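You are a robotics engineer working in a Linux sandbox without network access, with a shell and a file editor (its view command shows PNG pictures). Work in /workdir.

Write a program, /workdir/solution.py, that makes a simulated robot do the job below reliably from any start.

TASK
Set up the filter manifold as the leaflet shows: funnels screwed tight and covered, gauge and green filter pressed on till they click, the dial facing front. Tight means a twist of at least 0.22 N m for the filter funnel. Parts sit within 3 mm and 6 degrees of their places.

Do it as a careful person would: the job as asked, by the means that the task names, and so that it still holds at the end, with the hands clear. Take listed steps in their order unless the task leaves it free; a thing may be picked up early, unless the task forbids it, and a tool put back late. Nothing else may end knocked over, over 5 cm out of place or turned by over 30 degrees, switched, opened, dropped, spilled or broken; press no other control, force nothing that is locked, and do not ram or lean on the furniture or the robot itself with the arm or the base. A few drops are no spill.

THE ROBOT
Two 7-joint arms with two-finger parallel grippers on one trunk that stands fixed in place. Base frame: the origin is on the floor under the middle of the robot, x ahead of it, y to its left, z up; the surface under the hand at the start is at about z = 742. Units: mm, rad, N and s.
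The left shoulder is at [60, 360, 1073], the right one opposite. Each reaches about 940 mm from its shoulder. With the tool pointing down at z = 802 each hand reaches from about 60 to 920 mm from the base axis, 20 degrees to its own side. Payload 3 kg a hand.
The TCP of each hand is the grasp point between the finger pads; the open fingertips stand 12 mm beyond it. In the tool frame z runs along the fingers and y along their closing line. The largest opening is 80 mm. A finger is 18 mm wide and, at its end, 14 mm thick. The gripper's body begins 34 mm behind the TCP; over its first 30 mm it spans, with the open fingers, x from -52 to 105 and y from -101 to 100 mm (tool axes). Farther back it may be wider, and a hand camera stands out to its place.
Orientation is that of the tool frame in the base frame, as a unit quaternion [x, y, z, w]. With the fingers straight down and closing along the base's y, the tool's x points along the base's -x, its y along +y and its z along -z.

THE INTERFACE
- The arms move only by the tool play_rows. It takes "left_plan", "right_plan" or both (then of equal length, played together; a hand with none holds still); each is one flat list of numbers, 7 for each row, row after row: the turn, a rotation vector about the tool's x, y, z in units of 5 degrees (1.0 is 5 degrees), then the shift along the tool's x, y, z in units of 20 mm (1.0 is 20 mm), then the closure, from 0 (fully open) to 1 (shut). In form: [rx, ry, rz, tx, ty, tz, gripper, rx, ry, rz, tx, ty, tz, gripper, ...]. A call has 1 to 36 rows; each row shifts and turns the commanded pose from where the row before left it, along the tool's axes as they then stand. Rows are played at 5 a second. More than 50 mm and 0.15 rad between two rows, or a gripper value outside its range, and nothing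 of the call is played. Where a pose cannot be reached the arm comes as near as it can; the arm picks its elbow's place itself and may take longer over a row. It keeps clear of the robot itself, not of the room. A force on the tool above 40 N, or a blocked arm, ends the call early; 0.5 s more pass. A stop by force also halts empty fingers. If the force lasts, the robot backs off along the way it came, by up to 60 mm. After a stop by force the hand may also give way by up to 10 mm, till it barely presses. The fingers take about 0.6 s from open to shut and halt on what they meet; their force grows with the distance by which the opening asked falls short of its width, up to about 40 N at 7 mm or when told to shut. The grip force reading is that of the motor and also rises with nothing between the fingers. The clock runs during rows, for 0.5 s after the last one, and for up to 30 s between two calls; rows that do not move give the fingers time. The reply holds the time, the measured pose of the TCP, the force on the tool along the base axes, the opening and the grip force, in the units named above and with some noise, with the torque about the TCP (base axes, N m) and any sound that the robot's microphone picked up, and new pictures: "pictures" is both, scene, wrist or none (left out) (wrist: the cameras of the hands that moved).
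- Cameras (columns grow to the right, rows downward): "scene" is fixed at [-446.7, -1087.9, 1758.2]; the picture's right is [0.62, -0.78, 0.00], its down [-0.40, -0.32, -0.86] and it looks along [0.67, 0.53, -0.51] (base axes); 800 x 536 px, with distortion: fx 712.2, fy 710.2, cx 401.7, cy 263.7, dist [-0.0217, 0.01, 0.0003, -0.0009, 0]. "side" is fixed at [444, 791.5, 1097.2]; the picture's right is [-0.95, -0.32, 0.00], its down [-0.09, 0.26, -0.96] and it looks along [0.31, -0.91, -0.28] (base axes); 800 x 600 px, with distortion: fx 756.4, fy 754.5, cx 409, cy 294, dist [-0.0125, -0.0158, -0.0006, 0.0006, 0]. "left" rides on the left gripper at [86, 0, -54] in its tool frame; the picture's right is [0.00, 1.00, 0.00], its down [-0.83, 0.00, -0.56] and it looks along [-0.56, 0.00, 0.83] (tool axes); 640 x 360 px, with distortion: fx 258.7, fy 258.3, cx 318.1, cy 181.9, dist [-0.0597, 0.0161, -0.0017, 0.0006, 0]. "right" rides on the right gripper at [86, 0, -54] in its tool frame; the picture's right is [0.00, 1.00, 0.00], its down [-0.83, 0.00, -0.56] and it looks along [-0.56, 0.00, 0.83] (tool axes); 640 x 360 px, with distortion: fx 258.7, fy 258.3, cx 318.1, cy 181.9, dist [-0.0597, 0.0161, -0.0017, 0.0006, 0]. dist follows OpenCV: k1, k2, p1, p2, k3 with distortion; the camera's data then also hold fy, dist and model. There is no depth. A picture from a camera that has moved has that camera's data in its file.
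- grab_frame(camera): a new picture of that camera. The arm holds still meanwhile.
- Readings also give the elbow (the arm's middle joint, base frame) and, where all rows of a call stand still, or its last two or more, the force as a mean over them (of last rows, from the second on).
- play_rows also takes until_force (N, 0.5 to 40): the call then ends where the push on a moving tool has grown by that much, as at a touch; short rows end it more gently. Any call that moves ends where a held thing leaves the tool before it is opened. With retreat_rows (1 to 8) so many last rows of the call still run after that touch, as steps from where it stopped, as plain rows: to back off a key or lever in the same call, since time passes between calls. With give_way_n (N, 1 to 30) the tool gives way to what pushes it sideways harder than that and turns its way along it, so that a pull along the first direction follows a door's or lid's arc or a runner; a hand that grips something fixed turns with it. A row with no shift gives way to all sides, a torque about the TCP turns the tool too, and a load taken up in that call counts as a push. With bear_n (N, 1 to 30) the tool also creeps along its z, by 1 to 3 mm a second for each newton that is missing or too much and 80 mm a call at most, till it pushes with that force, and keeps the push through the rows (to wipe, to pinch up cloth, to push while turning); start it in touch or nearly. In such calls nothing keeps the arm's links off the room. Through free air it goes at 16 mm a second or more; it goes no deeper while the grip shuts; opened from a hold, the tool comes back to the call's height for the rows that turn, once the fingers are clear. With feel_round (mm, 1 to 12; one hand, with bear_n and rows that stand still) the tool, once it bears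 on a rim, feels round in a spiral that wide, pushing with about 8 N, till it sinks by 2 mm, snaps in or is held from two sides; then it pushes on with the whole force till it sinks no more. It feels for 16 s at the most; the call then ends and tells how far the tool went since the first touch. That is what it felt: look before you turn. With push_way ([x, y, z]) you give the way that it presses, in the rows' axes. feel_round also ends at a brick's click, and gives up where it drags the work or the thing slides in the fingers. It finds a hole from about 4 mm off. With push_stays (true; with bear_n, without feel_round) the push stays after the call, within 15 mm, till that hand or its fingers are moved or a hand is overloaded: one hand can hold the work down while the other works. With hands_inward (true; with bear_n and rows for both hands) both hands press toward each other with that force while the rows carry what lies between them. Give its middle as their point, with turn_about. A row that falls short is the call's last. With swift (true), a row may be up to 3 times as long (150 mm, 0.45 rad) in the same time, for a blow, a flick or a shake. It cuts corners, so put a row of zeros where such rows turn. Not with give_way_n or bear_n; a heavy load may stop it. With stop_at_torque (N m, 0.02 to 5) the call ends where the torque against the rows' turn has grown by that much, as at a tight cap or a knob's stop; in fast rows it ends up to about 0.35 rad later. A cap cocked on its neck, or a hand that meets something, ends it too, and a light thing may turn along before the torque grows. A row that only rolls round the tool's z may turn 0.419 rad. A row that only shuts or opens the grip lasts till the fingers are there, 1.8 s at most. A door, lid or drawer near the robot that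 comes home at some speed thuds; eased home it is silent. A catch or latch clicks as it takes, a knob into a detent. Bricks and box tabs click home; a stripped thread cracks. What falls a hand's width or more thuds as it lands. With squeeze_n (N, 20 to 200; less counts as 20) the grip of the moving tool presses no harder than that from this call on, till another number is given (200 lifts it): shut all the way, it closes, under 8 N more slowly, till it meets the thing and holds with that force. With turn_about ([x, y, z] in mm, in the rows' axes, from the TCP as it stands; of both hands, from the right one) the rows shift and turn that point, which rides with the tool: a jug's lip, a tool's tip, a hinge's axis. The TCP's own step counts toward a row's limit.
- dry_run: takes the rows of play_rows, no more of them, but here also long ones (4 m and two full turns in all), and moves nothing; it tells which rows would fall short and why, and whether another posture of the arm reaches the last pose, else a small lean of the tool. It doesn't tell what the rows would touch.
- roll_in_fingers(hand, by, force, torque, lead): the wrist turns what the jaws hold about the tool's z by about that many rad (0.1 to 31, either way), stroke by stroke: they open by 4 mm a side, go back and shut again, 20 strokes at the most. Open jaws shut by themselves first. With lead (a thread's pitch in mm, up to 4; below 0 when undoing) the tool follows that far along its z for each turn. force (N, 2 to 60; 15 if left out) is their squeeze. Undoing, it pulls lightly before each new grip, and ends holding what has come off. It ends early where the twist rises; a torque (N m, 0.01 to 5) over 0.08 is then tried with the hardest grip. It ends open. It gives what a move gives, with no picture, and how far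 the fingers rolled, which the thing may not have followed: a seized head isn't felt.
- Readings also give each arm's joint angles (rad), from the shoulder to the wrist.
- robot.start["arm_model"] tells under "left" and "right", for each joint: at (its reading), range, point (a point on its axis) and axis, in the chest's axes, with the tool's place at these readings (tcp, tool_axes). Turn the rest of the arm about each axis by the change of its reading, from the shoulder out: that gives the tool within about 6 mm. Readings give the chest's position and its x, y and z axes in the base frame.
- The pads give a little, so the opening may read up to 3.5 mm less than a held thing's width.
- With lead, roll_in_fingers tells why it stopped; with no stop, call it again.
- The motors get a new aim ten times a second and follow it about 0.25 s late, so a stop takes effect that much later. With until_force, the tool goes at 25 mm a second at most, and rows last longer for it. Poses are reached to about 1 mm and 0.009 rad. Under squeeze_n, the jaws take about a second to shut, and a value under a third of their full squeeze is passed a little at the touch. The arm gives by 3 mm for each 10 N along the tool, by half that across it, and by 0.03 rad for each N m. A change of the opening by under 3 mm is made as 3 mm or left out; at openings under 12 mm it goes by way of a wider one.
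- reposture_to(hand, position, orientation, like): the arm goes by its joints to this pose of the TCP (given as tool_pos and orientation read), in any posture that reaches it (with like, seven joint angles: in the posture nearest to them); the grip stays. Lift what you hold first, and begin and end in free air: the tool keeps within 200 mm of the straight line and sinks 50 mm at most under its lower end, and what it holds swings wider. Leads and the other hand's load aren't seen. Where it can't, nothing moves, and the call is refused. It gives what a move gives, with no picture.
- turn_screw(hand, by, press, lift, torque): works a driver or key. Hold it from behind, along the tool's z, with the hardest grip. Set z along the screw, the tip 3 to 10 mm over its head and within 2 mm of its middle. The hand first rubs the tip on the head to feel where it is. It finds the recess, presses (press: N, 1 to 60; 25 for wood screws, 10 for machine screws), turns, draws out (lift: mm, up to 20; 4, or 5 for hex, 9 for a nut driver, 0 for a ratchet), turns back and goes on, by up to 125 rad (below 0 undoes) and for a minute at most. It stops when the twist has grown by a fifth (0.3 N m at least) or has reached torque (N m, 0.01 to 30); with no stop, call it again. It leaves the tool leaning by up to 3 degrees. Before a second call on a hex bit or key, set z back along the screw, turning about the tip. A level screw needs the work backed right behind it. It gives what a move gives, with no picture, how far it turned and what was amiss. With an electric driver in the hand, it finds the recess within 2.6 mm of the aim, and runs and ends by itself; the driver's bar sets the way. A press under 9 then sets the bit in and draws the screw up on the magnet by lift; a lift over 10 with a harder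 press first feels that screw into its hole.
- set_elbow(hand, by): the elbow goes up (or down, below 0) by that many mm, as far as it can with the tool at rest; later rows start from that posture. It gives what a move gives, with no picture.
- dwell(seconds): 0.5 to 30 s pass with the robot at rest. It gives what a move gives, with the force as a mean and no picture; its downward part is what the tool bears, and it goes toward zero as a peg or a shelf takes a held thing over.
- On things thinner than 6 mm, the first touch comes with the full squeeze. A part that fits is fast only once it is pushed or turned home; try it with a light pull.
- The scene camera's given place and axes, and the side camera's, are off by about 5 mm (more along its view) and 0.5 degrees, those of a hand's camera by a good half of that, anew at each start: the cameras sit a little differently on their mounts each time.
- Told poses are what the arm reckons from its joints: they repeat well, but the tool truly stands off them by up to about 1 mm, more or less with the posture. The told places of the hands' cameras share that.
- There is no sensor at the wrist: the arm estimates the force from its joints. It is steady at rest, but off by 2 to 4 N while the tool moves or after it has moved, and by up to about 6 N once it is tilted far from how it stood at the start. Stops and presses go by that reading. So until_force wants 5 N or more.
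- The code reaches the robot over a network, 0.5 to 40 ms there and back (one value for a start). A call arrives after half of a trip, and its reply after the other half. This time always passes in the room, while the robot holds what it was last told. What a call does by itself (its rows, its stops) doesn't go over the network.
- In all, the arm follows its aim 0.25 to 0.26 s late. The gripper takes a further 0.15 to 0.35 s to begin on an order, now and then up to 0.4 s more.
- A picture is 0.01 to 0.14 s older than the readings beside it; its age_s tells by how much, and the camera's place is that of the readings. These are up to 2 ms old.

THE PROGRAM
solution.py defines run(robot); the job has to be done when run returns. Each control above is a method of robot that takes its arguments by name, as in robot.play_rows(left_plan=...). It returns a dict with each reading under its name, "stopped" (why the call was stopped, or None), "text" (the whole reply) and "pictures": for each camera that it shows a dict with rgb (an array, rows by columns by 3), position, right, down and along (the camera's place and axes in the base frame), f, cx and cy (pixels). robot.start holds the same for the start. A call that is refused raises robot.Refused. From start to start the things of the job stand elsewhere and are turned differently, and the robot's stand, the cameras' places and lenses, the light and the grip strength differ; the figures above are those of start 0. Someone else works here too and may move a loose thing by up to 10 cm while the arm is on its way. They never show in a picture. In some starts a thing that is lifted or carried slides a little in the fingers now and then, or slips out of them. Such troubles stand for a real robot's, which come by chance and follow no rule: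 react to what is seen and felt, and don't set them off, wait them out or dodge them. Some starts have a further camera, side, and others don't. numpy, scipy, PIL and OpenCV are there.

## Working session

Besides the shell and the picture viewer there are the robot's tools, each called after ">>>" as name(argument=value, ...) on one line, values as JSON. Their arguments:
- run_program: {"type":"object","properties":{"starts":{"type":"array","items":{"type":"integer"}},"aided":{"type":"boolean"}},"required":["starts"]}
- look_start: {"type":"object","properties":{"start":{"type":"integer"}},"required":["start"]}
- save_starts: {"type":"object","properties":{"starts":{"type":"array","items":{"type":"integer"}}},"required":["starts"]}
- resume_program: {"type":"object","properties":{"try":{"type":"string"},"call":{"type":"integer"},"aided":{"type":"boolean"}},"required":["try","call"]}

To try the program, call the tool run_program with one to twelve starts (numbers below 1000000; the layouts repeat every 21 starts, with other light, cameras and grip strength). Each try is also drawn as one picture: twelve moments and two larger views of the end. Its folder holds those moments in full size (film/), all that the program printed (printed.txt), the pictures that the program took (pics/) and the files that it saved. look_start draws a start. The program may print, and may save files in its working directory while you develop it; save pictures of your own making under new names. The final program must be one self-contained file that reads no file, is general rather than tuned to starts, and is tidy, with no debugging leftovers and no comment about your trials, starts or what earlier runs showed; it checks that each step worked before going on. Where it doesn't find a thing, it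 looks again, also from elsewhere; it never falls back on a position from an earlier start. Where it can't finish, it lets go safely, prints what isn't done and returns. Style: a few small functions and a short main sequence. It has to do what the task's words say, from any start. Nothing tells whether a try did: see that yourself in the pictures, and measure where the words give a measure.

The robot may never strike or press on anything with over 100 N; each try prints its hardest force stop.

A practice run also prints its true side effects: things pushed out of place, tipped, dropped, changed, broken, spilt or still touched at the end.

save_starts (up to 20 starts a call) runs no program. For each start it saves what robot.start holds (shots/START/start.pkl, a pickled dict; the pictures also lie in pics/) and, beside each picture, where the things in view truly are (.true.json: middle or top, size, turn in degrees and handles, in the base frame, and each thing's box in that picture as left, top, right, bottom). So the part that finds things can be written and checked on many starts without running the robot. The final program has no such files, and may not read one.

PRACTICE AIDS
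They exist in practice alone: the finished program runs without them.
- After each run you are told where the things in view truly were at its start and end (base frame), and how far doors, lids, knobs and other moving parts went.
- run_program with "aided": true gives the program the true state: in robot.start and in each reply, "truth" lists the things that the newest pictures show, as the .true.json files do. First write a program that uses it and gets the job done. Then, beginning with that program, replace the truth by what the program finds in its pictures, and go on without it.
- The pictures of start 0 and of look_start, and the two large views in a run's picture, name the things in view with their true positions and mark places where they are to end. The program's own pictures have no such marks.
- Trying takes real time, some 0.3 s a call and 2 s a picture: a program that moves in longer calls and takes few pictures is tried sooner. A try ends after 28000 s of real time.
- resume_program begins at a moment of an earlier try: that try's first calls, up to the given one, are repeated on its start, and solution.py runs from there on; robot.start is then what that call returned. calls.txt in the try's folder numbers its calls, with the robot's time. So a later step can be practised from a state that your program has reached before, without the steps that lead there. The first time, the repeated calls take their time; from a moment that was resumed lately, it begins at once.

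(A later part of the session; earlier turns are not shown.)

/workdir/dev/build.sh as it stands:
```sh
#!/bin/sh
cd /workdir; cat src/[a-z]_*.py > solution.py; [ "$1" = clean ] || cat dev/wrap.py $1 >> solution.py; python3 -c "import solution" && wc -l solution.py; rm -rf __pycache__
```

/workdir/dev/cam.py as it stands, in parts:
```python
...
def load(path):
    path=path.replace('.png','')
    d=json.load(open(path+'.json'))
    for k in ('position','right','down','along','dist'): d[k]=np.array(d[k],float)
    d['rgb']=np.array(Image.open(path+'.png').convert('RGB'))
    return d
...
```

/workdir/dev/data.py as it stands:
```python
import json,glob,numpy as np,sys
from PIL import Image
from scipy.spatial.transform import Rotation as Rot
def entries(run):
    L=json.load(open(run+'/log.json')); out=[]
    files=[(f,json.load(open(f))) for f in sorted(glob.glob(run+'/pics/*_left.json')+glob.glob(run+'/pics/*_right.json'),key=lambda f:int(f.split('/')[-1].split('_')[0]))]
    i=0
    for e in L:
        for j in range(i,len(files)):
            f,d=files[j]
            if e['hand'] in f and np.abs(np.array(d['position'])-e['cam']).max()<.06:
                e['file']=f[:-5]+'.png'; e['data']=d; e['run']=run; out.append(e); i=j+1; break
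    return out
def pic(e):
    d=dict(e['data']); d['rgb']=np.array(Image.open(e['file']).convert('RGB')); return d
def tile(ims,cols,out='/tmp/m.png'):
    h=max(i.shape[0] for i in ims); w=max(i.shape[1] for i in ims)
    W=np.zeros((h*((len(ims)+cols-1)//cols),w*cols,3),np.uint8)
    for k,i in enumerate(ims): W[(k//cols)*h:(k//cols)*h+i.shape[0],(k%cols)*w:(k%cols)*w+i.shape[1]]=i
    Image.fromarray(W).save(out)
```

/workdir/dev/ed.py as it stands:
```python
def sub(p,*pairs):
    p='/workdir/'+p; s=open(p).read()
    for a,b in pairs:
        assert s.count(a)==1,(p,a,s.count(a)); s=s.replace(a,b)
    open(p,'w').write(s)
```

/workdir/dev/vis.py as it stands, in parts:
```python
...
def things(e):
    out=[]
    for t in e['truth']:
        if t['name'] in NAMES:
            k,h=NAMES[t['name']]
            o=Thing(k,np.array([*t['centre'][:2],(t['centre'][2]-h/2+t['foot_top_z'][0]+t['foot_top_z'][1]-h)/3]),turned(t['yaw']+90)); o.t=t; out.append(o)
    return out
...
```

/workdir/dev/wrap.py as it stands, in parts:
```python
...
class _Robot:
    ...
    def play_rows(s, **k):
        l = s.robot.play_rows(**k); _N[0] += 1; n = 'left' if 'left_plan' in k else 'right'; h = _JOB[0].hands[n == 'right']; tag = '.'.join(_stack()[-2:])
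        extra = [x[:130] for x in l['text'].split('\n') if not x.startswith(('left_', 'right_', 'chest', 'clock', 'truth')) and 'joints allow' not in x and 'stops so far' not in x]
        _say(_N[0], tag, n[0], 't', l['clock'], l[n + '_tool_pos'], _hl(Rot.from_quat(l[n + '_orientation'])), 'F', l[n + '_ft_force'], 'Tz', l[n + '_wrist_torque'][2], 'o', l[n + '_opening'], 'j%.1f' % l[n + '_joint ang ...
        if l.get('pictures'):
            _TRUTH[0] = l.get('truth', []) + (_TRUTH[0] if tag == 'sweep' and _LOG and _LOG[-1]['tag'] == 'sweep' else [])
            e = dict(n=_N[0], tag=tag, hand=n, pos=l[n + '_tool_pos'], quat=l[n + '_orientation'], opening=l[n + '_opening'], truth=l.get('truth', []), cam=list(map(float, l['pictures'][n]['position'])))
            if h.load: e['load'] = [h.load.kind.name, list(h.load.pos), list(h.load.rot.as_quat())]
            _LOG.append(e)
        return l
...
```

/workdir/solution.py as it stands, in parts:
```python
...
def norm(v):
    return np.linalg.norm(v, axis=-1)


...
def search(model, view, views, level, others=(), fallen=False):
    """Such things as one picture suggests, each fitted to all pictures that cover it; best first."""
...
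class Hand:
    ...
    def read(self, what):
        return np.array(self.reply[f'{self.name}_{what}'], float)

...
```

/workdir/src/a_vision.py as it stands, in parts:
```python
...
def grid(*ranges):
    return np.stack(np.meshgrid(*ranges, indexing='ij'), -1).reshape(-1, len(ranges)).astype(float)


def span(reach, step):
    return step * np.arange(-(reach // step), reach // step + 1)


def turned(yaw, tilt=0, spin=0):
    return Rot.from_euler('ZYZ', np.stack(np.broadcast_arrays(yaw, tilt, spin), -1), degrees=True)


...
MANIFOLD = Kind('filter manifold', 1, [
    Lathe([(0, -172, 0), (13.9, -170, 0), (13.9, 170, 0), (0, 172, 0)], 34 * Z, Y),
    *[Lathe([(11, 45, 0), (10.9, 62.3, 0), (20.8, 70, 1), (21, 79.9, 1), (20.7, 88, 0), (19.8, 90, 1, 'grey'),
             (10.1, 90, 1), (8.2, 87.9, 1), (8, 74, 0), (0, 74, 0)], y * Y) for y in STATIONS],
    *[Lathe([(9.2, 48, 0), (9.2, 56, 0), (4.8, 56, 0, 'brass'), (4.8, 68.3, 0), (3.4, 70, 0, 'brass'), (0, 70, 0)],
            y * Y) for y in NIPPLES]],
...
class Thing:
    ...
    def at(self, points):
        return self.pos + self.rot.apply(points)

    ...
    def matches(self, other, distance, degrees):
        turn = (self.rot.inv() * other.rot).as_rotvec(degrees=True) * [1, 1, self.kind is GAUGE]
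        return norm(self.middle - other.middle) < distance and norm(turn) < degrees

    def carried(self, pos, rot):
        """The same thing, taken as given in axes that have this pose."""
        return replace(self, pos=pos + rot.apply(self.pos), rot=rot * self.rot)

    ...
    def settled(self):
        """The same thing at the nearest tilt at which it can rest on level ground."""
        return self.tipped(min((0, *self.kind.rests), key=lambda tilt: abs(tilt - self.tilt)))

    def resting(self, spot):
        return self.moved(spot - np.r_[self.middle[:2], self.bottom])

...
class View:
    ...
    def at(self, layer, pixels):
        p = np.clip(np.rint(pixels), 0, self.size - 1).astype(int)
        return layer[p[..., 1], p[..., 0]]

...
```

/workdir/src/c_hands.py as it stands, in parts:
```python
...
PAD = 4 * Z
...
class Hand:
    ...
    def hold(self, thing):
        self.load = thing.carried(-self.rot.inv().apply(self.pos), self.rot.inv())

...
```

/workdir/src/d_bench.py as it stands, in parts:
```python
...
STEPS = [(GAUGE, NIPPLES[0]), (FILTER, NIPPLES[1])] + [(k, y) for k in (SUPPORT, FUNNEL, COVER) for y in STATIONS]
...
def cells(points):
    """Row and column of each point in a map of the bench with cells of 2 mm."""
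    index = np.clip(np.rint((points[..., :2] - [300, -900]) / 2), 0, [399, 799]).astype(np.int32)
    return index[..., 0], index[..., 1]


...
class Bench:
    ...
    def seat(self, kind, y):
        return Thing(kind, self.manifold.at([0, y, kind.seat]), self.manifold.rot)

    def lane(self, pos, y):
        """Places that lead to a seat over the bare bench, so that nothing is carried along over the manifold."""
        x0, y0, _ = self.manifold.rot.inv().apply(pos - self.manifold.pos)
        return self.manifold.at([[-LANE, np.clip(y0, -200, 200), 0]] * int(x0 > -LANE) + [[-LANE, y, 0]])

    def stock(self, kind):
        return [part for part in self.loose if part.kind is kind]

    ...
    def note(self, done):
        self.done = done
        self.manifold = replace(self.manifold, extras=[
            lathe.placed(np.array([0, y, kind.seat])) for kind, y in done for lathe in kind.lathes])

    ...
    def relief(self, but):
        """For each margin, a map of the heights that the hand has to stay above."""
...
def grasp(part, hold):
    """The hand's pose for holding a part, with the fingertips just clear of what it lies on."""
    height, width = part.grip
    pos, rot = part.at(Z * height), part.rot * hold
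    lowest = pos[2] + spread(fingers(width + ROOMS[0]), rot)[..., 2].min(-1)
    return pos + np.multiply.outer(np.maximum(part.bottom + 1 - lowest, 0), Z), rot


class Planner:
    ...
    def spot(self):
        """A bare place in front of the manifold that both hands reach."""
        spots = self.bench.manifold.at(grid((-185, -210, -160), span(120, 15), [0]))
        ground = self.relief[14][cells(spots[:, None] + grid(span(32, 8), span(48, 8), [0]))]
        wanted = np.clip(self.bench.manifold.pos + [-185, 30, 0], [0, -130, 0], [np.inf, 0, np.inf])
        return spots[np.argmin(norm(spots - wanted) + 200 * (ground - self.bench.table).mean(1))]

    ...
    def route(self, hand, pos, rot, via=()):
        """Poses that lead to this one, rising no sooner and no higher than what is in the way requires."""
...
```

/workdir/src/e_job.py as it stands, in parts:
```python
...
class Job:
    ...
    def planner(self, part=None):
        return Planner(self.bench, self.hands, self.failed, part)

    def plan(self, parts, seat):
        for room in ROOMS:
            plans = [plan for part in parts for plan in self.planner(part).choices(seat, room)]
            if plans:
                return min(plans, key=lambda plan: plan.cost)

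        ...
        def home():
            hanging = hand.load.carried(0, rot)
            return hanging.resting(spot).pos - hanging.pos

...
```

```bash
cd /workdir && cp solution.py dev/final_v1.py && dev/build.sh && cat dev/x_drop.py && grep -h -B1 "SETBACK the green filter slipped" runs/0*/trace.txt | grep -v "^--" | cut -c1-250 | head -50; grep -l "SETBACK the green filter slipped" runs/0*/trace.txt
```

```text
1275 solution.py

# ---- development: forced drops
_play0, _RNG, _DROPS = _Robot.play_rows, [], [0]
_P = {GAUGE: .4, FILTER: .4, SUPPORT: .3, FUNNEL: .35, COVER: .35}
def _play(s, **k):
    if not _RNG: _RNG.append(np.random.default_rng(int(abs(s.start['pictures']['scene']['position'][0]) * 1000)))
    rng = _RNG[0]; n = 'left' if 'left_plan' in k else 'right'; h = _JOB[0].hands[n == 'right']; rows = np.reshape(k[n + '_plan'], (-1, 7)).copy()
    if h.load and _stack()[-1] in ('hover', 'set_down') and 'let_go' not in _stack() and len(rows) > 10 and 'until_force' not in k and _DROPS[0] < 5 and rng.random() < _P[h.load.kind]:
        _DROPS[0] += 1; i = int(rng.integers(0, min(14, len(rows) - 3))); rows = np.r_[rows, rows[-1:], rows[-1:]][:i + 3]; rows[i:, 6] = max(0, 1 - (h.read('opening') + 8) / 80)
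        _say('## FORCED DROP', h.load.kind.name, 'row', i, 'of', len(k[n + '_plan']) // 7)
        l = _play0(s, **{n + '_plan': rows.ravel().tolist()}, pictures='none'); up = Rot.from_quat(l[n + '_orientation']).inv().apply(Z)
        return _play0(s, **{n + '_plan': [0, 0, 0, *up, rows[-1, 6]] * 3 + [0, 0, 0, 0, 0, 0, 1] * 2}, pictures='none')
    return _play0(s, **k)
_Robot.play_rows = _play
46 install r t 125.2 [748.5, -177.1, 878.9] 34/10/0 F [-0.6, -2.1, -0.4] Tz 0.09 o 0.0 ['stopped in row 9 (right hand): the held thing left the tool; the commanded pose is now the measured one']
## SETBACK the green filter slipped out of the fingers
49 set_down l t 162.9 [770.0, 87.8, 868.6] -12/10/0 F [-0.1, 0.1, 0.0] Tz -0.1 o 0.0 
## SETBACK the green filter slipped out of the fingers
67 set_down l t 231.3 [672.1, -62.0, 868.0] -16/10/0 F [-2.1, -0.4, 2.4] Tz -0.06 o 0.0 
## SETBACK the green filter slipped out of the fingers
84 install.hover r t 295.3 [808.3, -262.0, 937.1] 40/10/1 F [-0.3, 1.0, 1.6] Tz 0.06 o 0.0 ['heard: thud']
## SETBACK the green filter slipped out of the fingers
90 set_down l t 298.3 [733.4, 67.2, 865.7] -16/10/0 F [-0.7, -2.3, -2.5] Tz 0.05 o 0.0 
## SETBACK the green filter slipped out of the fingers
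82 install.hover r t 256.6 [769.7, -173.9, 934.0] 40/10/0 F [1.7, 0.5, -1.6] Tz -0.12 o 0.0 
## SETBACK the green filter slipped out of the fingers
55 set_down l t 165.6 [730.4, 77.4, 867.6] -16/10/0 F [1.0, 0.5, 0.1] Tz -0.34 o 0.0 
## SETBACK the green filter slipped out of the fingers
36 set_down l t 100.1 [729.9, 16.9, 887.6] -22/10/0 F [0.0, -0.3, 0.0] Tz 0.03 o 0.0 
## SETBACK the green filter slipped out of the fingers
54 set_down l t 169.1 [675.4, -51.4, 950.4] 10/2/-3 F [0.7, 0.0, 0.2] Tz 0.13 o 0.0 
## SETBACK the green filter slipped out of the fingers
58 install.hover r t 180.0 [817.8, -237.7, 937.7] 46/10/0 F [0.7, 0.6, -0.6] Tz 0.08 o 0.0 j-0.0 
## SETBACK the green filter slipped out of the fingers
76 install.hover r t 247.6 [818.7, -239.2, 936.6] 46/10/0 F [0.0, 0.5, -0.7] Tz 0.02 o 0.0 j-0.1 
## SETBACK the green filter slipped out of the fingers
99 install.hover r t 337.4 [800.0, -267.7, 928.8] 43/10/0 F [3.1, 1.2, -1.4] Tz -0.02 o 0.0 j-0.2 
## SETBACK the green filter slipped out of the fingers
35 set_down l t 97.0 [701.5, -15.9, 888.1] -22/10/0 F [2.9, 1.6, -0.7] Tz -0.05 o 0.0 j0.4 
## SETBACK the green filter slipped out of the fingers
64 install.hover r t 193.9 [739.9, -349.3, 943.4] 34/10/0 F [-0.1, 1.0, -0.9] Tz 0.06 o 0.0 j-0.2 
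## SETBACK the green filter slipped out of the fingers
89 set_down l t 298.4 [637.7, -90.3, 875.5] -22/10/0 F [0.9, 0.9, -0.3] Tz 0.01 o 0.0 j0.3 
## SETBACK the green filter slipped out of the fingers
55 set_down l t 167.2 [655.7, -86.0, 874.0] -17/10/0 F [-0.9, 1.1, 0.1] Tz -0.03 o 0.0 j0.4 
## SETBACK the green filter slipped out of the fingers
73 set_down l t 235.0 [651.7, -103.8, 867.5] -114/-33/0 F [-1.7, -0.1, 1.2] Tz -0.07 o 0.0 j0.6 
## SETBACK the green filter slipped out of the fingers
89 set_down r t 298.5 [627.6, -154.4, 808.6] 61/-19/1 F [0.6, 0.9, 0.9] Tz 0.05 o 0.0 j0.2 ['stopped in row 9 (right hand): the held thing left the tool; the commanded pose is now the measured one']
## SETBACK the green filter slipped out of the fingers
107 set_down r t 365.4 [624.4, -183.3, 867.5] 73/-46/1 F [0.1, 0.1, 0.0] Tz 0.1 o 0.0 j0.3 
## SETBACK the green filter slipped out of the fingers
125 set_down r t 434.0 [625.6, -149.6, 868.7] 44/-6/0 F [-1.4, 0.4, 1.3] Tz -0.06 o 0.0 j-0.0 
## SETBACK the green filter slipped out of the fingers
159 set_down l t 628.0 [639.1, -90.9, 874.4] -16/10/0 F [0.4, 0.9, 0.7] Tz 0.06 o 0.0 j0.4 
## SETBACK the green filter slipped out of the fingers
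176 install.hover r t 691.5 [686.5, -120.3, 871.0] -52/-31/2 F [2.1, 0.6, -0.6] Tz 0.3 o 0.0 j0.1 
## SETBACK the green filter slipped out of the fingers
36 set_down l t 99.1 [724.7, 10.8, 876.3] -20/10/0 F [0.5, -0.3, 1.2] Tz -0.22 o 0.0 j0.4 
## SETBACK the green filter slipped out of the fingers
54 set_down l t 165.9 [728.8, 3.8, 937.3] -74/27/13 F [-0.8, 0.3, 1.1] Tz 0.13 o 0.0 j0.2 
## SETBACK the green filter slipped out of the fingers
36 set_down l t 99.4 [716.3, 44.3, 873.1] -18/10/0 F [-0.3, 0.0, -0.9] Tz -0.02 o 0.0 j0.3 
## SETBACK the green filter slipped out of the fingers
runs/017_start103/trace.txt
runs/019_start112/trace.txt
runs/019_start116/trace.txt
runs/019_start117/trace.txt
runs/019_start118/trace.txt
runs/019_start119/trace.txt
runs/020_start121/trace.txt
runs/020_start123/trace.txt
runs/021_start127/trace.txt
runs/021_start128/trace.txt
runs/021_start131/trace.txt
runs/021_start133/trace.txt
runs/022_start131/trace.txt
runs/022_start136/trace.txt
runs/022_start137/trace.txt
runs/022_start138/trace.txt
runs/023_start141/trace.txt
runs/023_start144/trace.txt
```

>>> run_program(starts=[220], aided=true)

```text
start 220: the program ran to its end; ended at 968 s after 369 calls; force stops 0; side effects: none; picture: runs/026_start220/film.png
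truly, at the start (base frame, mm): membrane support middle [663.0, 246.0, 763.0], turned -97.0 degrees; funnel cover middle [597.0, -506.0, 763.0], turned -96.0 degrees; membrane support middle [762.0, 233.0, 763.0], turned -97.0 degrees; funnel cover middle [697.0, -517.0, 763.0], turned -96.0 degrees; membrane support middle [862.0, 220.0, 763.0], turned -97.0 degrees; funnel cover middle [796.0, -528.0, 763.0], turned -96.0 degrees; filter funnel middle [609.0, -397.0, 789.0], turned -96.0 degrees; filter funnel middle [709.0, -408.0, 789.0], turned -96.0 degrees; filter funnel middle [808.0, -419.0, 789.0], turned -96.0 degrees; vacuum gauge middle [685.0, 137.0, 782.0], turned -97.0 degrees; pump guard filter middle [814.0, 121.0, 773.0], turned -97.0 degrees; membrane tray middle [756.0, 178.0, 755.0], turned -97.0 degrees; green plug middle [633.0, 373.0, 752.0], turned -5.0 degrees; filter manifold middle [803.0, -155.0, 790.0], turned -95.0 degrees; white plug middle [669.0, 370.0, 752.0], turned -5.0 degrees; funnel tray middle [703.0, -462.0, 752.0], turned -96.0 degrees
truly, at the end (base frame, mm): membrane support middle [803.0, -155.0, 832.0], turned -113.0 degrees; funnel cover middle [796.0, -236.0, 912.0], turned -82.0 degrees; membrane support middle [811.0, -74.0, 832.0], turned -98.0 degrees; funnel cover middle [804.0, -155.0, 912.0], turned -94.0 degrees; membrane support middle [795.0, -237.0, 832.0], turned -118.0 degrees; funnel cover middle [811.0, -73.0, 912.0], turned -89.0 degrees; filter funnel middle [811.0, -73.0, 865.0], turned -40.0 degrees; filter funnel middle [803.0, -155.0, 865.0], turned -3.0 degrees; filter funnel middle [795.0, -237.0, 865.0], turned 7.0 degrees; vacuum gauge middle [818.0, -4.0, 835.0], turned -96.0 degrees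; pump guard filter middle [788.0, -306.0, 825.0], turned -68.0 degrees; funnel tray middle [703.0, -462.0, 752.0], turned -96.0 degrees; green plug middle [633.0, 373.0, 752.0], turned -5.0 degrees; white plug middle [669.0, 370.0, 752.0], turned -5.0 degrees; bench fermenter middle [823.0, 519.0, 827.0], turned -95.0 degrees; red plug middle [701.0, 367.0, 752.0], turned -5.0 degrees
Looking again: the funnel cover slipped out of the fingers.
```

```bash
cd /workdir && cp dev/final_v1.py solution.py && python3 - <<'E'
import json,glob,re,numpy as np
for f in sorted(glob.glob('/workdir/runs/0*/trace.txt')):
    L=open(f).read().split('\n')
    if not any('SETBACK the green filter slipped' in l for l in L): continue
    try: log=json.load(open(f.replace('trace.txt','log.json')))
    except Exception: continue
    table=[t['foot_top_z'][0] for e in log for t in e['truth'] if t['name']=='filter manifold'][0]
    for i,l in enumerate(L):
        if 'SETBACK the green filter slipped' in l:
            forced=any('FORCED' in x for x in L[i-4:i])
            src=L[i-2] if forced else L[i-1]
            n=int(src.split()[0]); p=np.array(eval(re.search(r'\[.*?\]',src)[0]))
            after=[t for e in log if n<e['n']<n+16 for t in e['truth'] if t['name']=='pump guard filter']
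            a=after[-1] if after else None
            print(f[14:26],'forced ' if forced else 'natural',src.split()[1][:8],p[:2].round(),'h',round(p[2]-table-26),'->',(np.round(a['centre'][:2]),round(a['centre'][2]-table),a['tilt'],'went',round(np.linalg.norm(np.array(a['centre'][:2])-p[:2]))) if a else None)
E
awk '/^40 /{p=1} /^66 /{p=0} p' runs/026_start220/trace.txt | cut -c1-170; ls dev/*.png | head -50
```

```text
017_start103 natural install [ 748. -177.] h 107 -> (array([ 784., -161.]), 22, 56, 'went', 39)
019_start112 forced  set_down [770.  88.] h 38 -> (array([803., 136.]), 28, 0, 'went', 58)
019_start112 forced  set_down [671. -61.] h 38 -> (array([711.,  -3.]), 24, 0, 'went', 71)
019_start112 forced  install. [ 808. -262.] h 107 -> (array([ 134., -120.]), -677, 56, 'went', 689)
019_start116 forced  set_down [733.  68.] h 37 -> (array([759.,  51.]), 20, 136, 'went', 31)
019_start117 forced  install. [ 770. -174.] h 108 -> (array([ 745., -147.]), 24, 0, 'went', 37)
019_start118 forced  set_down [730.  77.] h 45 -> (array([766., 126.]), 28, 0, 'went', 61)
019_start119 forced  set_down [730.  18.] h 60 -> (array([772.,  76.]), 26, 56, 'went', 72)
019_start119 forced  set_down [675. -51.] h 124 -> (array([682., -93.]), 22, 56, 'went', 43)
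020_start121 forced  install. [ 818. -237.] h 109 -> (array([ 775., -239.]), 24, 0, 'went', 43)
020_start121 forced  install. [ 819. -239.] h 107 -> (array([ 639., -155.]), 20, 136, 'went', 198)
020_start123 forced  install. [ 800. -268.] h 108 -> (array([ 751., -268.]), 24, 0, 'went', 49)
021_start127 forced  set_down [702. -15.] h 58 -> (array([732.,  22.]), 24, 0, 'went', 48)
021_start128 forced  install. [ 739. -350.] h 108 -> (array([ 584., -291.]), 20, 136, 'went', 166)
021_start131 forced  set_down [638. -90.] h 52 -> (array([668., -52.]), 24, 0, 'went', 48)
021_start133 forced  set_down [656. -86.] h 39 -> (array([ 650., -107.]), 20, 136, 'went', 22)
021_start133 forced  set_down [ 652. -104.] h 32 -> (array([ 624., -170.]), 20, 136, 'went', 72)
021_start133 natural set_down [ 628. -154.] h 34 -> (array([ 625., -182.]), 20, 136, 'went', 28)
021_start133 forced  set_down [ 624. -183.] h 33 -> (array([ 625., -180.]), 20, 136, 'went', 3)
021_start133 forced  set_down [ 625. -150.] h 34 -> (array([ 626., -176.]), 22, 55, 'went', 27)
022_start131 forced  set_down [640. -90.] h 52 -> (array([680., -85.]), 21, 56, 'went', 40)
022_start131 forced  install. [ 687. -120.] h 48 -> (array([ 755., -175.]), 21, 57, 'went', 88)
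022_start136 forced  set_down [725.  11.] h 45 -> (array([755.,  28.]), 22, 56, 'went', 35)
022_start136 forced  set_down [729.   5.] h 106 -> (array([718., 153.]), 24, 136, 'went', 149)
022_start137 forced  set_down [715.  44.] h 38 -> (array([749.,  69.]), 22, 62, 'went', 42)
022_start137 forced  install. [ 668. -173.] h 45 -> (array([ 715., -149.]), 20, 136, 'went', 53)
022_start137 forced  set_down [618. -88.] h 33 -> (array([624., -91.]), 21, 56, 'went', 7)
022_start137 forced  install. [ 690. -247.] h 65 -> (array([ 610., -240.]), 20, 136, 'went', 81)
022_start137 forced  set_down [ 617. -191.] h 51 -> (array([255., -63.]), -719, 56, 'went', 384)
022_start138 forced  set_down [726. 113.] h 56 -> (array([765., 165.]), 28, 0, 'went', 65)
023_start141 natural set_down [646. -35.] h 39 -> (array([680., -18.]), 21, 56, 'went', 38)
023_start144 natural install. [ 690. -261.] h 45 -> (array([ 523., -189.]), 22, 56, 'went', 182)
40 install l t 111.2 [813.1, -1.2, 914.1] -5/25/0 F [0.8, 0.1, -1.1] Tz 0.13 o 55.1 j0.4 
## plan green filter left 9 -20/10/0 > -20/10/0 [ 620.2 -122.7  744.8]
41 pick.approach l t 114.0 [813.5, 121.1, 850.8] -20/10/0 F [0.9, -0.4, 0.3] Tz 0.18 o 74.1 j0.2 
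## refind filter s 1.21 at [813.8 120.6 773.2] tilt 0 ERR [-0.2 -0.4  0.2] tilt 0 moved [ 0.3  0.2 -0.6]
42 pick.approach l t 115.2 [813.0, 120.0, 803.6] -20/10/0 F [-0.9, 1.0, 0.3] Tz 0.09 o 74.1 j0.2 
## refind filter s 1.22 at [813.6 120.6 773.3] tilt 0 ERR [-0.4 -0.4  0.3] tilt 0 moved [-0.2  0.1  0.1]
43 pick l t 117.3 [813.3, 121.0, 775.5] -19/10/0 F [1.6, 0.3, 1.5] Tz 0.19 o 74.1 j0.2 
44 pick.jaws l t 119.2 [813.3, 120.9, 775.6] -19/10/0 F [1.7, 0.3, 1.7] Tz 0.17 o 47.9 j0.2 
45 pick.lift l t 120.7 [813.1, 121.1, 797.4] -19/10/0 F [-0.2, 0.9, -1.9] Tz -0.03 o 47.9 j0.2 
46 set_down l t 124.0 [619.8, -122.1, 791.5] -20/10/0 F [-0.7, 1.3, -0.1] Tz -0.14 o 47.9 j0.6 
47 set_down l t 127.1 [619.8, -123.0, 771.8] -20/10/0 F [0.5, 0.2, 0.6] Tz 0.07 o 47.9 j0.6 ["stopped in row 13 (left hand): the force on the tool changed by as much as w
48 release.jaws l t 128.4 [620.0, -122.5, 771.8] -20/10/0 F [0.4, 0.2, -0.2] Tz 0.03 o 68.0 j0.6 
49 set_down l t 130.2 [619.8, -122.6, 831.4] -20/10/0 F [-0.3, -0.4, -2.0] Tz 0.05 o 68.0 j0.6 
## plan green filter right 2 10/10/0 > 40/10/0 None
50 approach.park l t 132.2 [619.8, -123.1, 979.1] -20/10/0 F [-1.0, 1.3, 0.2] Tz -0.18 o 68.0 j0.6 
51 approach.park l t 136.1 [640.2, 459.9, 1050.1] 0/0/0 F [0.6, 0.2, 0.7] Tz 0.05 o 68.0 j-0.1 
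## unwind left [-0.1  0.1 -0.1  1.9  0.   1.1 -0.2] [ 640.2  459.9 1046.1]
52 pick.approach r t 140.4 [619.3, -122.9, 846.0] 10/10/0 F [0.3, 0.5, 0.2] Tz 0.04 o 74.1 j0.3 
## refind filter s 1.18 at [ 622.5 -122.1  769.2] tilt 1 ERR [ 1.5 -0.1  0.2] tilt 0 moved [2.2 0.5 0.4]
53 pick.approach r t 141.6 [622.4, -122.2, 799.3] 10/10/0 F [1.3, 0.2, 0.1] Tz -0.07 o 74.1 j0.3 
## refind filter s 1.19 at [ 621.5 -122.1  770.1] tilt 1 ERR [ 0.5 -0.1  1.1] tilt 0 moved [-0.9  0.1  0.9]
54 pick r t 143.7 [621.2, -121.6, 771.8] 10/10/0 F [1.1, -0.7, -0.6] Tz 0.02 o 74.1 j0.3 
55 pick.jaws r t 145.6 [621.2, -121.6, 771.8] 10/10/0 F [1.1, -0.7, -0.6] Tz 0.02 o 48.6 j0.3 
56 pick.lift r t 147.1 [620.8, -122.0, 794.3] 10/10/0 F [0.5, -1.6, -0.9] Tz 0.03 o 48.6 j0.3 
57 install.hover r t 151.0 [788.9, -305.9, 879.3] 40/10/0 F [-0.6, -0.3, -1.0] Tz -0.05 o 48.6 j-0.2 
## check_load filter s 1.10 at [ 789.2 -305.8  877.3] tilt 1 ERR [1.2 0.2 1.3] tilt 1 moved [ 0.1 -0.1 -0.3]
## refind_manifold manifold s 0.82 at [ 803.8 -154.9  790.5] tilt 0 yaw -5.1 ERR [0.8 0.1 0.5] tilt 0 yaw -5.0 moved [ 0.7 -0.8  0.7]
58 install.hover r t 152.5 [789.9, -306.1, 855.3] 40/10/0 F [1.0, -1.4, 0.6] Tz 0.09 o 48.6 j-0.2 
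## check_load filter s 1.09 at [ 790.4 -306.3  853.3] tilt 1 ERR [ 1.4 -0.3  1.3] tilt 0 moved [ 0.3 -0.3  0. ]
## refind_manifold manifold s 0.91 at [ 803.8 -155.5  790.7] tilt 0 yaw -5.2 ERR [ 0.8 -0.5  0.7] tilt 0 yaw -5.0 moved [ 0.  -0.6  0.2]
59 install.insert r t 153.8 [788.8, -306.6, 845.9] 40/10/0 F [1.3, -0.5, -0.5] Tz 0.08 o 48.6 j-0.2 
60 install.insert r t 157.0 [789.8, -306.5, 829.0] 40/10/0 F [-0.4, -0.6, 1.8] Tz -0.01 o 48.6 j-0.2 ["stopped in row 13 (right hand): the force on the tool changed by as
61 install.press r t 158.1 [789.7, -306.2, 828.9] 40/10/0 F [-0.7, 0.4, 5.0] Tz -0.1 o 48.6 j-0.2 
62 install.press r t 159.2 [790.0, -306.0, 828.8] 40/10/0 F [-0.9, 0.2, 9.5] Tz -0.09 o 48.6 j-0.2 
63 install.press r t 160.3 [790.0, -306.1, 828.9] 40/10/0 F [-4.1, -0.2, 14.9] Tz -0.1 o 48.6 j-0.2 
64 install.press r t 161.4 [789.6, -306.3, 827.9] 40/10/0 F [-3.2, -0.8, 18.1] Tz -0.1 o 48.6 j-0.2 ['heard: snap']
65 install.press r t 162.5 [789.1, -306.3, 827.9] 40/10/0 F [3.0, 0.0, 2.4] Tz -0.1 o 48.3 j-0.2 
dev/ends024.png
```

```bash
cd /workdir && cat dev/t_tray.py && cat dev/ed.py && ls dev shots | head -80
```

```text
exec(open('/workdir/dev/vis.py').read())
from scipy.spatial import cKDTree
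class R: start={}
def work(a):
    kind,tilt=PARTS[a[0]],a[1]; rng=np.random.default_rng(0); out=f'{kind.name[-7:]} {tilt}: '
    for r in sorted(glob.glob('/workdir/runs/017*'))[:N]:
        T=list({tuple(t.t['centre']):t for e in entries(r) if e['n']<12 for t in things(e)}.values())
        job=Job(R); b=job.bench; b.manifold=[t for t in T if t.kind is MANIFOLD][0]; b.laid_out=[t for t in T if t.kind is not MANIFOLD]
        own=sorted([t for t in T if t.kind is kind],key=lambda t:t.pos[0]); j=rng.integers(len(own))
        i=[k for k,_ in STEPS].index(kind)+j; b.note(STEPS[:i]); later={k for k,_ in STEPS[i:]}-{kind}
        rest=own[j+1:]+[t for t in T if t.kind in later]
        tree=cKDTree(np.vstack([b.manifold.cloud,*[t.cloud for t in rest],*[grid(span(6,3),span(6,3),range(2,16,3))+t.pos for t in b.laid_out if t.kind not in (FUNNEL,COVER)]]))
        while 1:
            spin=0 if kind is not GAUGE else rng.choice([0,180] if tilt==90 else [90,-90])
            p=Thing(kind,rot=turned(rng.uniform(0,360),tilt,spin)).resting(np.r_[own[j].pos[:2]+rng.normal(0,35,2),b.table+4])
            if tree.query(p.cloud[::5])[0].min()>2: break
        b.loose=rest+[p]; pl=job.plan([p],b.seat(*STEPS[i])); out+=('%.0f '%pl.cost if pl else 'X(%.0f) '%p.pos[0])
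    return out
N=12
with Pool(2) as p:
    for o in p.imap(work,[(0,86),(1,49),(1,180),(2,25),(2,140),(3,56),(3,136),(4,74),(4,90)]): print(o,flush=True)
def sub(p,*pairs):
    p='/workdir/'+p; s=open(p).read()
    for a,b in pairs:
        assert s.count(a)==1,(p,a,s.count(a)); s=s.replace(a,b)
    open(p,'w').write(s)
dev:
a_vision_old.py
aided1.py
build.sh
bundle.pkl
bundle.py
cam.py
ctx.sh
data.py
drop.py
e1.py
e2.py
e3.py
e4.py
e5.py
e6.py
e7.py
e8.py
ed.py
ends024.png
final_v1.py
lib0.py
models0.py
mont.py
reach.py
scatter.py
screws.py
show.py
stats.py
story.py
t_edge.py
t_plan.py
t_rake.py
t_rake2.py
t_sits.py
t_stock.py
t_survey.py
t_track.py
t_tray.py
t_tray2.py
tight.py
verdict.py
vis.py
worst.py
wrap.py
x_drop.py
x_torque.py

shots:
0
1
10
11
12
13
14
15
16
17
18
19
2
20
21
22
23
24
25
3
4
5
6
7
8
9
```

```bash
cd /workdir && cat dev/vis.py && cp -r src dev/src_v1 && cat > dev/t_spot.py <<'E'
exec(open('/workdir/dev/vis.py').read())
class R: start={}
def put(hand,pos,rot): hand.reply={hand.name+'_tool_pos':pos-rot.apply(PAD),hand.name+'_orientation':rot.as_quat()}
def work(s):
    T=[]
    for f in glob.glob(f'/workdir/shots/{s}/pics/*.true.json'):
        d=json.load(open(f)); T+=d if isinstance(d,list) else d['things']
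    T=list({tuple(t.t['centre']):t for t in things(dict(truth=T))}.values())
    job=Job(R); b=job.bench; b.manifold=[t for t in T if t.kind is MANIFOLD][0]; b.laid_out=[t for t in T if t.kind is not MANIFOLD]; b.loose=list(b.laid_out)
    out=f'{s} n{len(b.loose)}: '
    for i,(kind,y) in enumerate(STEPS):
        for _ in range(3):
            if not b.stock(kind): break
            pl=job.plan(b.stock(kind),b.seat(kind,y)); b.loose.remove(pl.part)
            if pl.spot is None:
                out+=f'{pl.hand.name[0]}{pl.cost:.0f} '; break
            h=pl.hand; pos,rot=grasp(pl.part,pl.hold); put(h,pos,rot); h.hold(pl.part); put(h,pos+22*Z,rot)
            hang=h.load.carried(0,pl.end); home=hang.resting(pl.spot).pos-hang.pos
            via=b.lane(h.pos,0)[:-1] if VIA else ()
            top=max(p[2] for p,_ in job.planner().route(h,home+20*Z,pl.end,via))
            out+=f'[{kind.name.split()[1][:3]} {h.name[0]}{pl.cost:.0f} x{pl.spot[0]:.0f} y{pl.spot[1]:.0f} h{top-home[2]:.0f}]'
            b.loose.append(hang.settled().resting(pl.spot))
        b.note(STEPS[:i+1])
    return out
VIA=len(sys.argv)>1
with Pool(2) as p:
    for o in p.imap(work,range(21)): print(o,flush=True)
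E
timeout 550 python3 dev/t_spot.py
```

```text
import sys,os,pickle,time; sys.path[:0]=['/workdir/dev','/workdir/src']
os.environ['OMP_NUM_THREADS']=os.environ['OPENBLAS_NUM_THREADS']='1'
from data import *
for f in sorted(glob.glob('/workdir/src/[a-z]_*.py')): exec(compile(open(f).read(),f,'exec'))
cv2.setNumThreads(0)
from multiprocessing import Pool
np.set_printoptions(suppress=True,precision=2,linewidth=200)
RUNS=sorted(glob.glob('/workdir/runs/01[345]*'))
def raw(e): return View(pic(e),np.array(e['pos']),Rot.from_quat(e['quat']),e['opening'],np.zeros(6),np.ones(3)*100)
def mounts(fresh=False):
    if not fresh and os.path.exists('/tmp/mounts2.pkl'): return pickle.load(open('/tmp/mounts2.pkl','rb'))
    M={}
    for r in RUNS:
        E=entries(r)
        for h in ('left','right'):
            M[r,h]=calibrate([raw(e) for e in [e for e in E if e['hand']==h and e['tag']=='survey'][:2]])
    pickle.dump(M,open('/tmp/mounts2.pkl','wb')); return M
MOUNTS=mounts()
def view(e):
    m=(np.array(e['mount']),np.array(e['grey'])) if 'mount' in e else MOUNTS[e['run'],e['hand']]
    return View(pic(e),np.array(e['pos']),Rot.from_quat(e['quat']),e['opening'],*m)
def draw(v,pts,s=3,col=(255,0,0),im=None,gain=1.4):
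    if im is None: im=cv2.resize((255*(v.picture['rgb']/255.)**(1/gain)).astype(np.uint8),None,fx=s,fy=s,interpolation=cv2.INTER_CUBIC)
    for p in v.project(pts): cv2.circle(im,tuple(np.rint(((p+.5)*s-.5)*4).astype(int).tolist()),4,col,-1,cv2.LINE_AA,2)
    return im
def crop(v,im,P,s,w,h):
    u=np.rint((v.project(P)+.5)*s).astype(int); im=np.pad(im,((h,h),(w,w),(0,0))); u=np.clip(u,0,v.size*s).astype(int)
    return im[u[1]+h//2:u[1]+h//2+h,u[0]+w//2:u[0]+w//2+w][::-1,::-1].copy()
def label(im,t):
    for i,l in enumerate(t.split('\n')): cv2.putText(im,l,(2,13+14*i),0,.45,(255,255,0))
    return im
NAMES={'vacuum gauge':(GAUGE,67),'pump guard filter':(FILTER,48),'membrane support':(SUPPORT,26),'filter funnel':(FUNNEL,80),'funnel cover':(COVER,29),'filter manifold':(MANIFOLD,90)}
HEIGHT={k:h for k,h in NAMES.values()}
def things(e):
    out=[]
    for t in e['truth']:
        if t['name'] in NAMES:
            k,h=NAMES[t['name']]
            o=Thing(k,np.array([*t['centre'][:2],(t['centre'][2]-h/2+t['foot_top_z'][0]+t['foot_top_z'][1]-h)/3]),turned(t['yaw']+90)); o.t=t; out.append(o)
    return out
def centre(t): return t.at(Z*HEIGHT[t.kind]/2)
def miss(t,T):
    c=[o for o in T if o.kind is t.kind]
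    if not c: return np.ones(3)*999,None
    o=min(c,key=lambda o:norm(centre(t)-o.t['centre'])); return centre(t)-o.t['centre'],omultiprocessing.pool.RemoteTraceback: 
"""
Traceback (most recent call last):
  File "/workdir/dev/t_spot.py", line 9, in work
    job=Job(R); b=job.bench; b.manifold=[t for t in T if t.kind is MANIFOLD][0]; b.laid_out=[t for t in T if t.kind is not MANIFOLD]; b.loose=list(b.laid_out)
                                        ~~~~~~~~~~~~~~~~~~~~~~~~~~~~~~~~~~~~^^^
IndexError: list index out of range
"""

The above exception was the direct cause of the following exception:

Traceback (most recent call last):
  File "/workdir/dev/t_spot.py", line 27, in <module>
    for o in p.imap(work,range(21)): print(o,flush=True)
             ~~~~~~^^^^^^^^^^^^^^^^
IndexError: list index out of range
```

```bash
cd /workdir && python3 - <<'E'
exec(open('dev/ed.py').read())
sub('dev/t_spot.py',("""    T=[]
    for f in glob.glob(f'/workdir/shots/{s}/pics/*.true.json'):
        d=json.load(open(f)); T+=d if isinstance(d,list) else d['things']
""","""    f=[f for f in sorted(glob.glob('/workdir/runs/0[12]*/log.json')) if int(f.split('start')[1].split('/')[0])%21==s][-1]
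    T=list({(t['name'],round(t['centre'][0]/50)):t for e in json.load(open(f)) if e['n']<12 for t in e['truth']}.values())
"""))
E
timeout 550 python3 dev/t_spot.py
```

```text
0 n11: l9 [fil l8 x637 y-103 h38]r2 [sup l16 x637 y-103 h38]r10 [sup l10 x637 y-103 h38]r4 [sup l13 x637 y-103 h38]r5 r0 r2 r3 r8 r4 r3 
1 n11: l8 [fil l9 x612 y-127 h59]r2 [sup l11 x612 y-127 h38]r5 [sup l12 x612 y-127 h38]r6 [sup l12 x612 y-127 h38]r4 r0 r2 r3 r4 r3 r3 
2 n11: r6 [fil l10 x633 y-126 h38]r2 r8 [sup l12 x633 y-126 h38]r6 [sup l14 x633 y-126 h38]r4 r0 r2 r3 r4 r3 r4 
3 n11: l11 [fil l8 x638 y-126 h38]r2 r10 [sup l12 x638 y-126 h38]r6 [sup l11 x638 y-126 h38]r5 r0 r2 r3 r7 r4 r3 
4 n11: l2 [fil l8 x634 y-45 h38]r2 l12 [sup l12 x634 y-45 h38]r6 [sup l11 x634 y-45 h38]r5 r0 r2 r3 r13 r6 r4 
5 n11: l6 [fil l10 x640 y-93 h55]r2 [sup l15 x640 y-93 h38]r9 [sup l10 x640 y-93 h38]r4 [sup l14 x640 y-93 h38]r5 r0 r2 r3 r8 r4 r5 
6 n11: l5 [fil l9 x625 y-39 h38]r2 l10 [sup l14 x625 y-39 h38]r8 [sup l11 x625 y-39 h38]r5 r0 r2 r3 r10 r6 r3 
7 n11: l11 [fil l8 x641 y-110 h38]r2 [sup l14 x641 y-110 h38]r8 [sup l12 x641 y-110 h38]r6 [sup l13 x641 y-110 h38]r5 r0 r2 r3 r8 r4 r6 
8 n11: l2 [fil l9 x638 y-62 h61]r2 [sup l18 x638 y-62 h38]r12 [sup l12 x638 y-62 h38]r6 [sup l11 x638 y-62 h69]r5 r0 r2 r3 r11 r6 r4 
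9 n11: l4 [fil l9 x629 y-81 h62]r2 [sup l15 x629 y-81 h38]r9 [sup l10 x629 y-81 h38]r4 [sup l13 x629 y-81 h61]r5 r0 r2 r3 r8 r4 r5 
10 n11: l6 [fil l9 x620 y-124 h48]r2 [sup l11 x620 y-124 h38]r5 [sup l13 x620 y-124 h38]r6 [sup l14 x620 y-124 h38]r4 r0 r2 r3 r5 r3 r3 
11 n11: l4 [fil l9 x629 y-79 h49]r2 [sup l15 x629 y-79 h38]r9 [sup l10 x629 y-79 h38]r4 [sup l11 x629 y-79 h38]r5 r0 r2 r3 r8 r4 r3 
12 n11: l5 [fil l9 x623 y-37 h58]r2 l9 [sup l14 x623 y-37 h38]r8 [sup l11 x623 y-37 h65]r5 r0 r2 r3 r10 r6 r6 
13 n11: l5 [fil l9 x634 y-66 h46]r2 l14 [sup l14 x634 y-66 h38]r8 [sup l11 x634 y-66 h38]r5 r0 r2 r3 r8 r6 r5 
14 n11: l9 [fil l9 x627 y-115 h62]r2 [sup l15 x627 y-115 h38]r9 [sup l10 x627 y-115 h38]r4 [sup l13 x627 y-115 h65]r5 r0 r2 r2 r6 r3 r3 
15 n11: l6 [fil l9 x646 y-37 h54]r2 l18 [sup l14 x646 y-37 h38]r8 [sup l12 x646 y-37 h38]r6 r2 r2 r3 r18 r8 r8 
16 n11: l5 [fil l8 x630 y-58 h38]r2 l12 [sup l14 x630 y-58 h38]r7 [sup l11 x630 y-58 h38]r5 r0 r2 r3 r8 r5 r6 
17 n11: l2 [fil l9 x622 y-52 h56]r2 l12 [sup l10 x622 y-52 h38]r4 [sup l11 x622 y-52 h38]r5 r0 r2 r3 r8 r4 r5 
18 n11: l7 [fil l8 x622 y-81 h38]r2 [sup l12 x622 y-81 h38]r6 [sup l12 x622 y-81 h38]r6 [sup l11 x622 y-81 h38]r5 r0 r2 r3 r6 r3 r4 
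19 n11: l2 [fil l9 x633 y-67 h55]r2 [sup l16 x633 y-67 h38]r10 [sup l11 x633 y-67 h38]r5 [sup l12 x633 y-67 h38]r6 r0 r2 r3 r8 r5 r6 
20 n11: l7 [fil l11 x637 y-68 h57]r2 [sup l17 x637 y-68 h38]r11 [sup l15 x637 y-68 h38]r9 [sup l15 x637 y-68 h65]r5 r0 r2 r3 r9 r5 r6 
```

```bash
cd /workdir && python3 - <<'E'
exec(open('dev/ed.py').read())
sub('src/d_bench.py',('''        """A bare place in front of the manifold that both hands reach."""
        spots = self.bench.manifold.at(grid((-185, -210, -160), span(120, 15), [0]))
        ground = self.relief[14][cells(spots[:, None] + grid(span(32, 8), span(48, 8), [0]))]
        wanted = np.clip(self.bench.manifold.pos + [-185, 30, 0], [0, -130, 0], [np.inf, 0, np.inf])
''','''        """A bare place that both hands reach: far from the bench's edge, unless the part needs room to be turned."""
        manifold = self.bench.manifold
        gap = 125 if self.part and self.part.matches(replace(self.part, rot=manifold.rot), np.inf, 15) else 185
        spots = manifold.at(grid(span(25, 25) - gap, span(120, 15), [0]))
        ground = self.relief[14][cells(spots[:, None] + grid(span(32, 8), span(48, 8), [0]))]
        wanted = np.clip(manifold.pos + [-gap, 30, 0], [0, -120, 0], [np.inf, 0, np.inf])
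'''))
E
timeout 280 python3 dev/t_spot.py | sed 's/ r0 r2.*//' ; timeout 280 python3 dev/t_spot.py via | sed 's/ r0 r2.*//'
```

```text
0 n11: l9 [fil l8 x698 y-91 h62]r2 [sup l16 x698 y-91 h38]r10 [sup l10 x698 y-91 h38]r4 [sup l13 x698 y-91 h38]r5
1 n11: l8 [fil l9 x673 y-116 h63]r2 [sup l11 x673 y-116 h38]r5 [sup l12 x673 y-116 h38]r6 [sup l12 x673 y-116 h74]r4
2 n11: r6 [fil l10 x695 y-117 h38]r2 r8 [sup l13 x695 y-117 h38]r6 [sup l14 x695 y-117 h38]r4
3 n11: l11 [fil l10 x699 y-114 h38]r2 r10 [sup l13 x699 y-114 h38]r6 [sup l13 x699 y-114 h38]r5
4 n11: l2 [fil l8 x693 y-44 h51]r2 l12 [sup l12 x693 y-44 h38]r6 [sup l11 x693 y-44 h38]r5
5 n11: l6 [fil l10 x700 y-94 h100]r2 [sup l15 x700 y-94 h38]r9 [sup l10 x700 y-94 h38]r4 [sup l14 x700 y-94 h71]r5
6 n11: l5 [fil l9 x685 y-37 h62]r2 l10 [sup l14 x685 y-37 h59]r8 [sup l12 x685 y-37 h38]r5
7 n11: l11 [fil l8 x702 y-98 h51]r2 [sup l14 x702 y-98 h38]r8 [sup l12 x702 y-98 h38]r6 [sup l13 x702 y-98 h54]r5
8 n11: l2 [fil l9 x698 y-60 h112]r2 [sup l18 x698 y-60 h38]r12 [sup l12 x698 y-60 h38]r6 [sup l11 x698 y-60 h76]r5
9 n11: l4 [fil l9 x689 y-82 h115]r2 [sup l15 x689 y-82 h38]r9 [sup l10 x689 y-82 h38]r4 [sup l13 x689 y-82 h108]r5
10 n11: l6 [fil l9 x681 y-114 h62]r2 [sup l11 x681 y-114 h38]r5 [sup l13 x681 y-114 h38]r6 [sup l14 x681 y-114 h70]r4
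11 n11: l4 [fil l9 x689 y-80 h62]r2 [sup l15 x689 y-80 h38]r9 [sup l10 x689 y-80 h38]r4 [sup l11 x689 y-80 h76]r5
12 n11: l5 [fil l9 x683 y-35 h103]r2 l9 [sup l14 x683 y-35 h38]r8 [sup l11 x683 y-35 h76]r5
13 n11: l5 [fil l9 x693 y-65 h62]r2 l14 [sup l14 x693 y-65 h38]r8 [sup l11 x693 y-65 h67]r5
14 n11: l9 [fil l9 x688 y-103 h108]r2 [sup l15 x688 y-103 h38]r9 [sup l10 x688 y-103 h38]r4 [sup l13 x688 y-103 h74]r5
15 n11: l6 [fil l9 x707 y-49 h101]r2 l18 [sup l14 x707 y-49 h38]r8 [sup l12 x707 y-49 h74]r6 r2 r2 r3 r18 r8 r8 
16 n11: l5 [fil l8 x689 y-57 h38]r2 l12 [sup l14 x689 y-57 h38]r7 [sup l11 x689 y-57 h56]r5
17 n11: l2 [fil l9 x682 y-52 h63]r2 l12 [sup l10 x682 y-52 h38]r4 [sup l11 x682 y-52 h74]r5
18 n11: l7 [fil l8 x682 y-83 h62]r2 [sup l12 x682 y-83 h74]r6 [sup l12 x682 y-83 h38]r6 [sup l11 x682 y-83 h38]r5
19 n11: l2 [fil l9 x692 y-66 h62]r2 [sup l16 x692 y-66 h76]r10 [sup l11 x692 y-66 h38]r5 [sup l12 x692 y-66 h38]r6
20 n11: l7 [fil l11 x697 y-69 h117]r2 [sup l17 x697 y-69 h38]r11 [sup l15 x697 y-69 h38]r9 [sup l15 x697 y-69 h114]r5
0 n11: l9 [fil l8 x698 y-91 h38]r2 [sup l16 x698 y-91 h38]r10 [sup l10 x698 y-91 h38]r4 [sup l13 x698 y-91 h38]r5
1 n11: l8 [fil l9 x673 y-116 h38]r2 [sup l11 x673 y-116 h38]r5 [sup l12 x673 y-116 h38]r6 [sup l12 x673 y-116 h38]r4
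2 n11: r6 [fil l10 x695 y-117 h38]r2 r8 [sup l13 x695 y-117 h38]r6 [sup l14 x695 y-117 h38]r4
3 n11: l11 [fil l10 x699 y-114 h38]r2 r10 [sup l13 x699 y-114 h38]r6 [sup l13 x699 y-114 h38]r5
4 n11: l2 [fil l8 x693 y-44 h38]r2 l12 [sup l12 x693 y-44 h38]r6 [sup l11 x693 y-44 h38]r5
5 n11: l6 [fil l10 x700 y-94 h38]r2 [sup l15 x700 y-94 h38]r9 [sup l10 x700 y-94 h38]r4 [sup l14 x700 y-94 h38]r5
6 n11: l5 [fil l9 x685 y-37 h38]r2 l10 [sup l14 x685 y-37 h38]r8 [sup l12 x685 y-37 h38]r5
7 n11: l11 [fil l8 x702 y-98 h38]r2 [sup l14 x702 y-98 h38]r8 [sup l12 x702 y-98 h38]r6 [sup l13 x702 y-98 h38]r5
8 n11: l2 [fil l9 x698 y-60 h38]r2 [sup l18 x698 y-60 h38]r12 [sup l12 x698 y-60 h38]r6 [sup l11 x698 y-60 h38]r5
9 n11: l4 [fil l9 x689 y-82 h38]r2 [sup l15 x689 y-82 h38]r9 [sup l10 x689 y-82 h38]r4 [sup l13 x689 y-82 h38]r5
10 n11: l6 [fil l9 x681 y-114 h38]r2 [sup l11 x681 y-114 h38]r5 [sup l13 x681 y-114 h38]r6 [sup l14 x681 y-114 h38]r4
11 n11: l4 [fil l9 x689 y-80 h38]r2 [sup l15 x689 y-80 h38]r9 [sup l10 x689 y-80 h38]r4 [sup l11 x689 y-80 h38]r5
12 n11: l5 [fil l9 x683 y-35 h38]r2 l9 [sup l14 x683 y-35 h38]r8 [sup l11 x683 y-35 h38]r5
13 n11: l5 [fil l9 x693 y-65 h38]r2 l14 [sup l14 x693 y-65 h38]r8 [sup l11 x693 y-65 h38]r5
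14 n11: l9 [fil l9 x688 y-103 h38]r2 [sup l15 x688 y-103 h38]r9 [sup l10 x688 y-103 h38]r4 [sup l13 x688 y-103 h38]r5
15 n11: l6 [fil l9 x707 y-49 h38]r2 l18 [sup l14 x707 y-49 h38]r8 [sup l12 x707 y-49 h38]r6 r2 r2 r3 r18 r8 r8 
16 n11: l5 [fil l8 x689 y-57 h38]r2 l12 [sup l14 x689 y-57 h38]r7 [sup l11 x689 y-57 h38]r5
17 n11: l2 [fil l9 x682 y-52 h38]r2 l12 [sup l10 x682 y-52 h38]r4 [sup l11 x682 y-52 h38]r5
18 n11: l7 [fil l8 x682 y-83 h38]r2 [sup l12 x682 y-83 h38]r6 [sup l12 x682 y-83 h38]r6 [sup l11 x682 y-83 h38]r5
19 n11: l2 [fil l9 x692 y-66 h38]r2 [sup l16 x692 y-66 h38]r10 [sup l11 x692 y-66 h38]r5 [sup l12 x692 y-66 h38]r6
20 n11: l7 [fil l11 x697 y-69 h38]r2 [sup l17 x697 y-69 h38]r11 [sup l15 x697 y-69 h38]r9 [sup l15 x697 y-69 h38]r5
```

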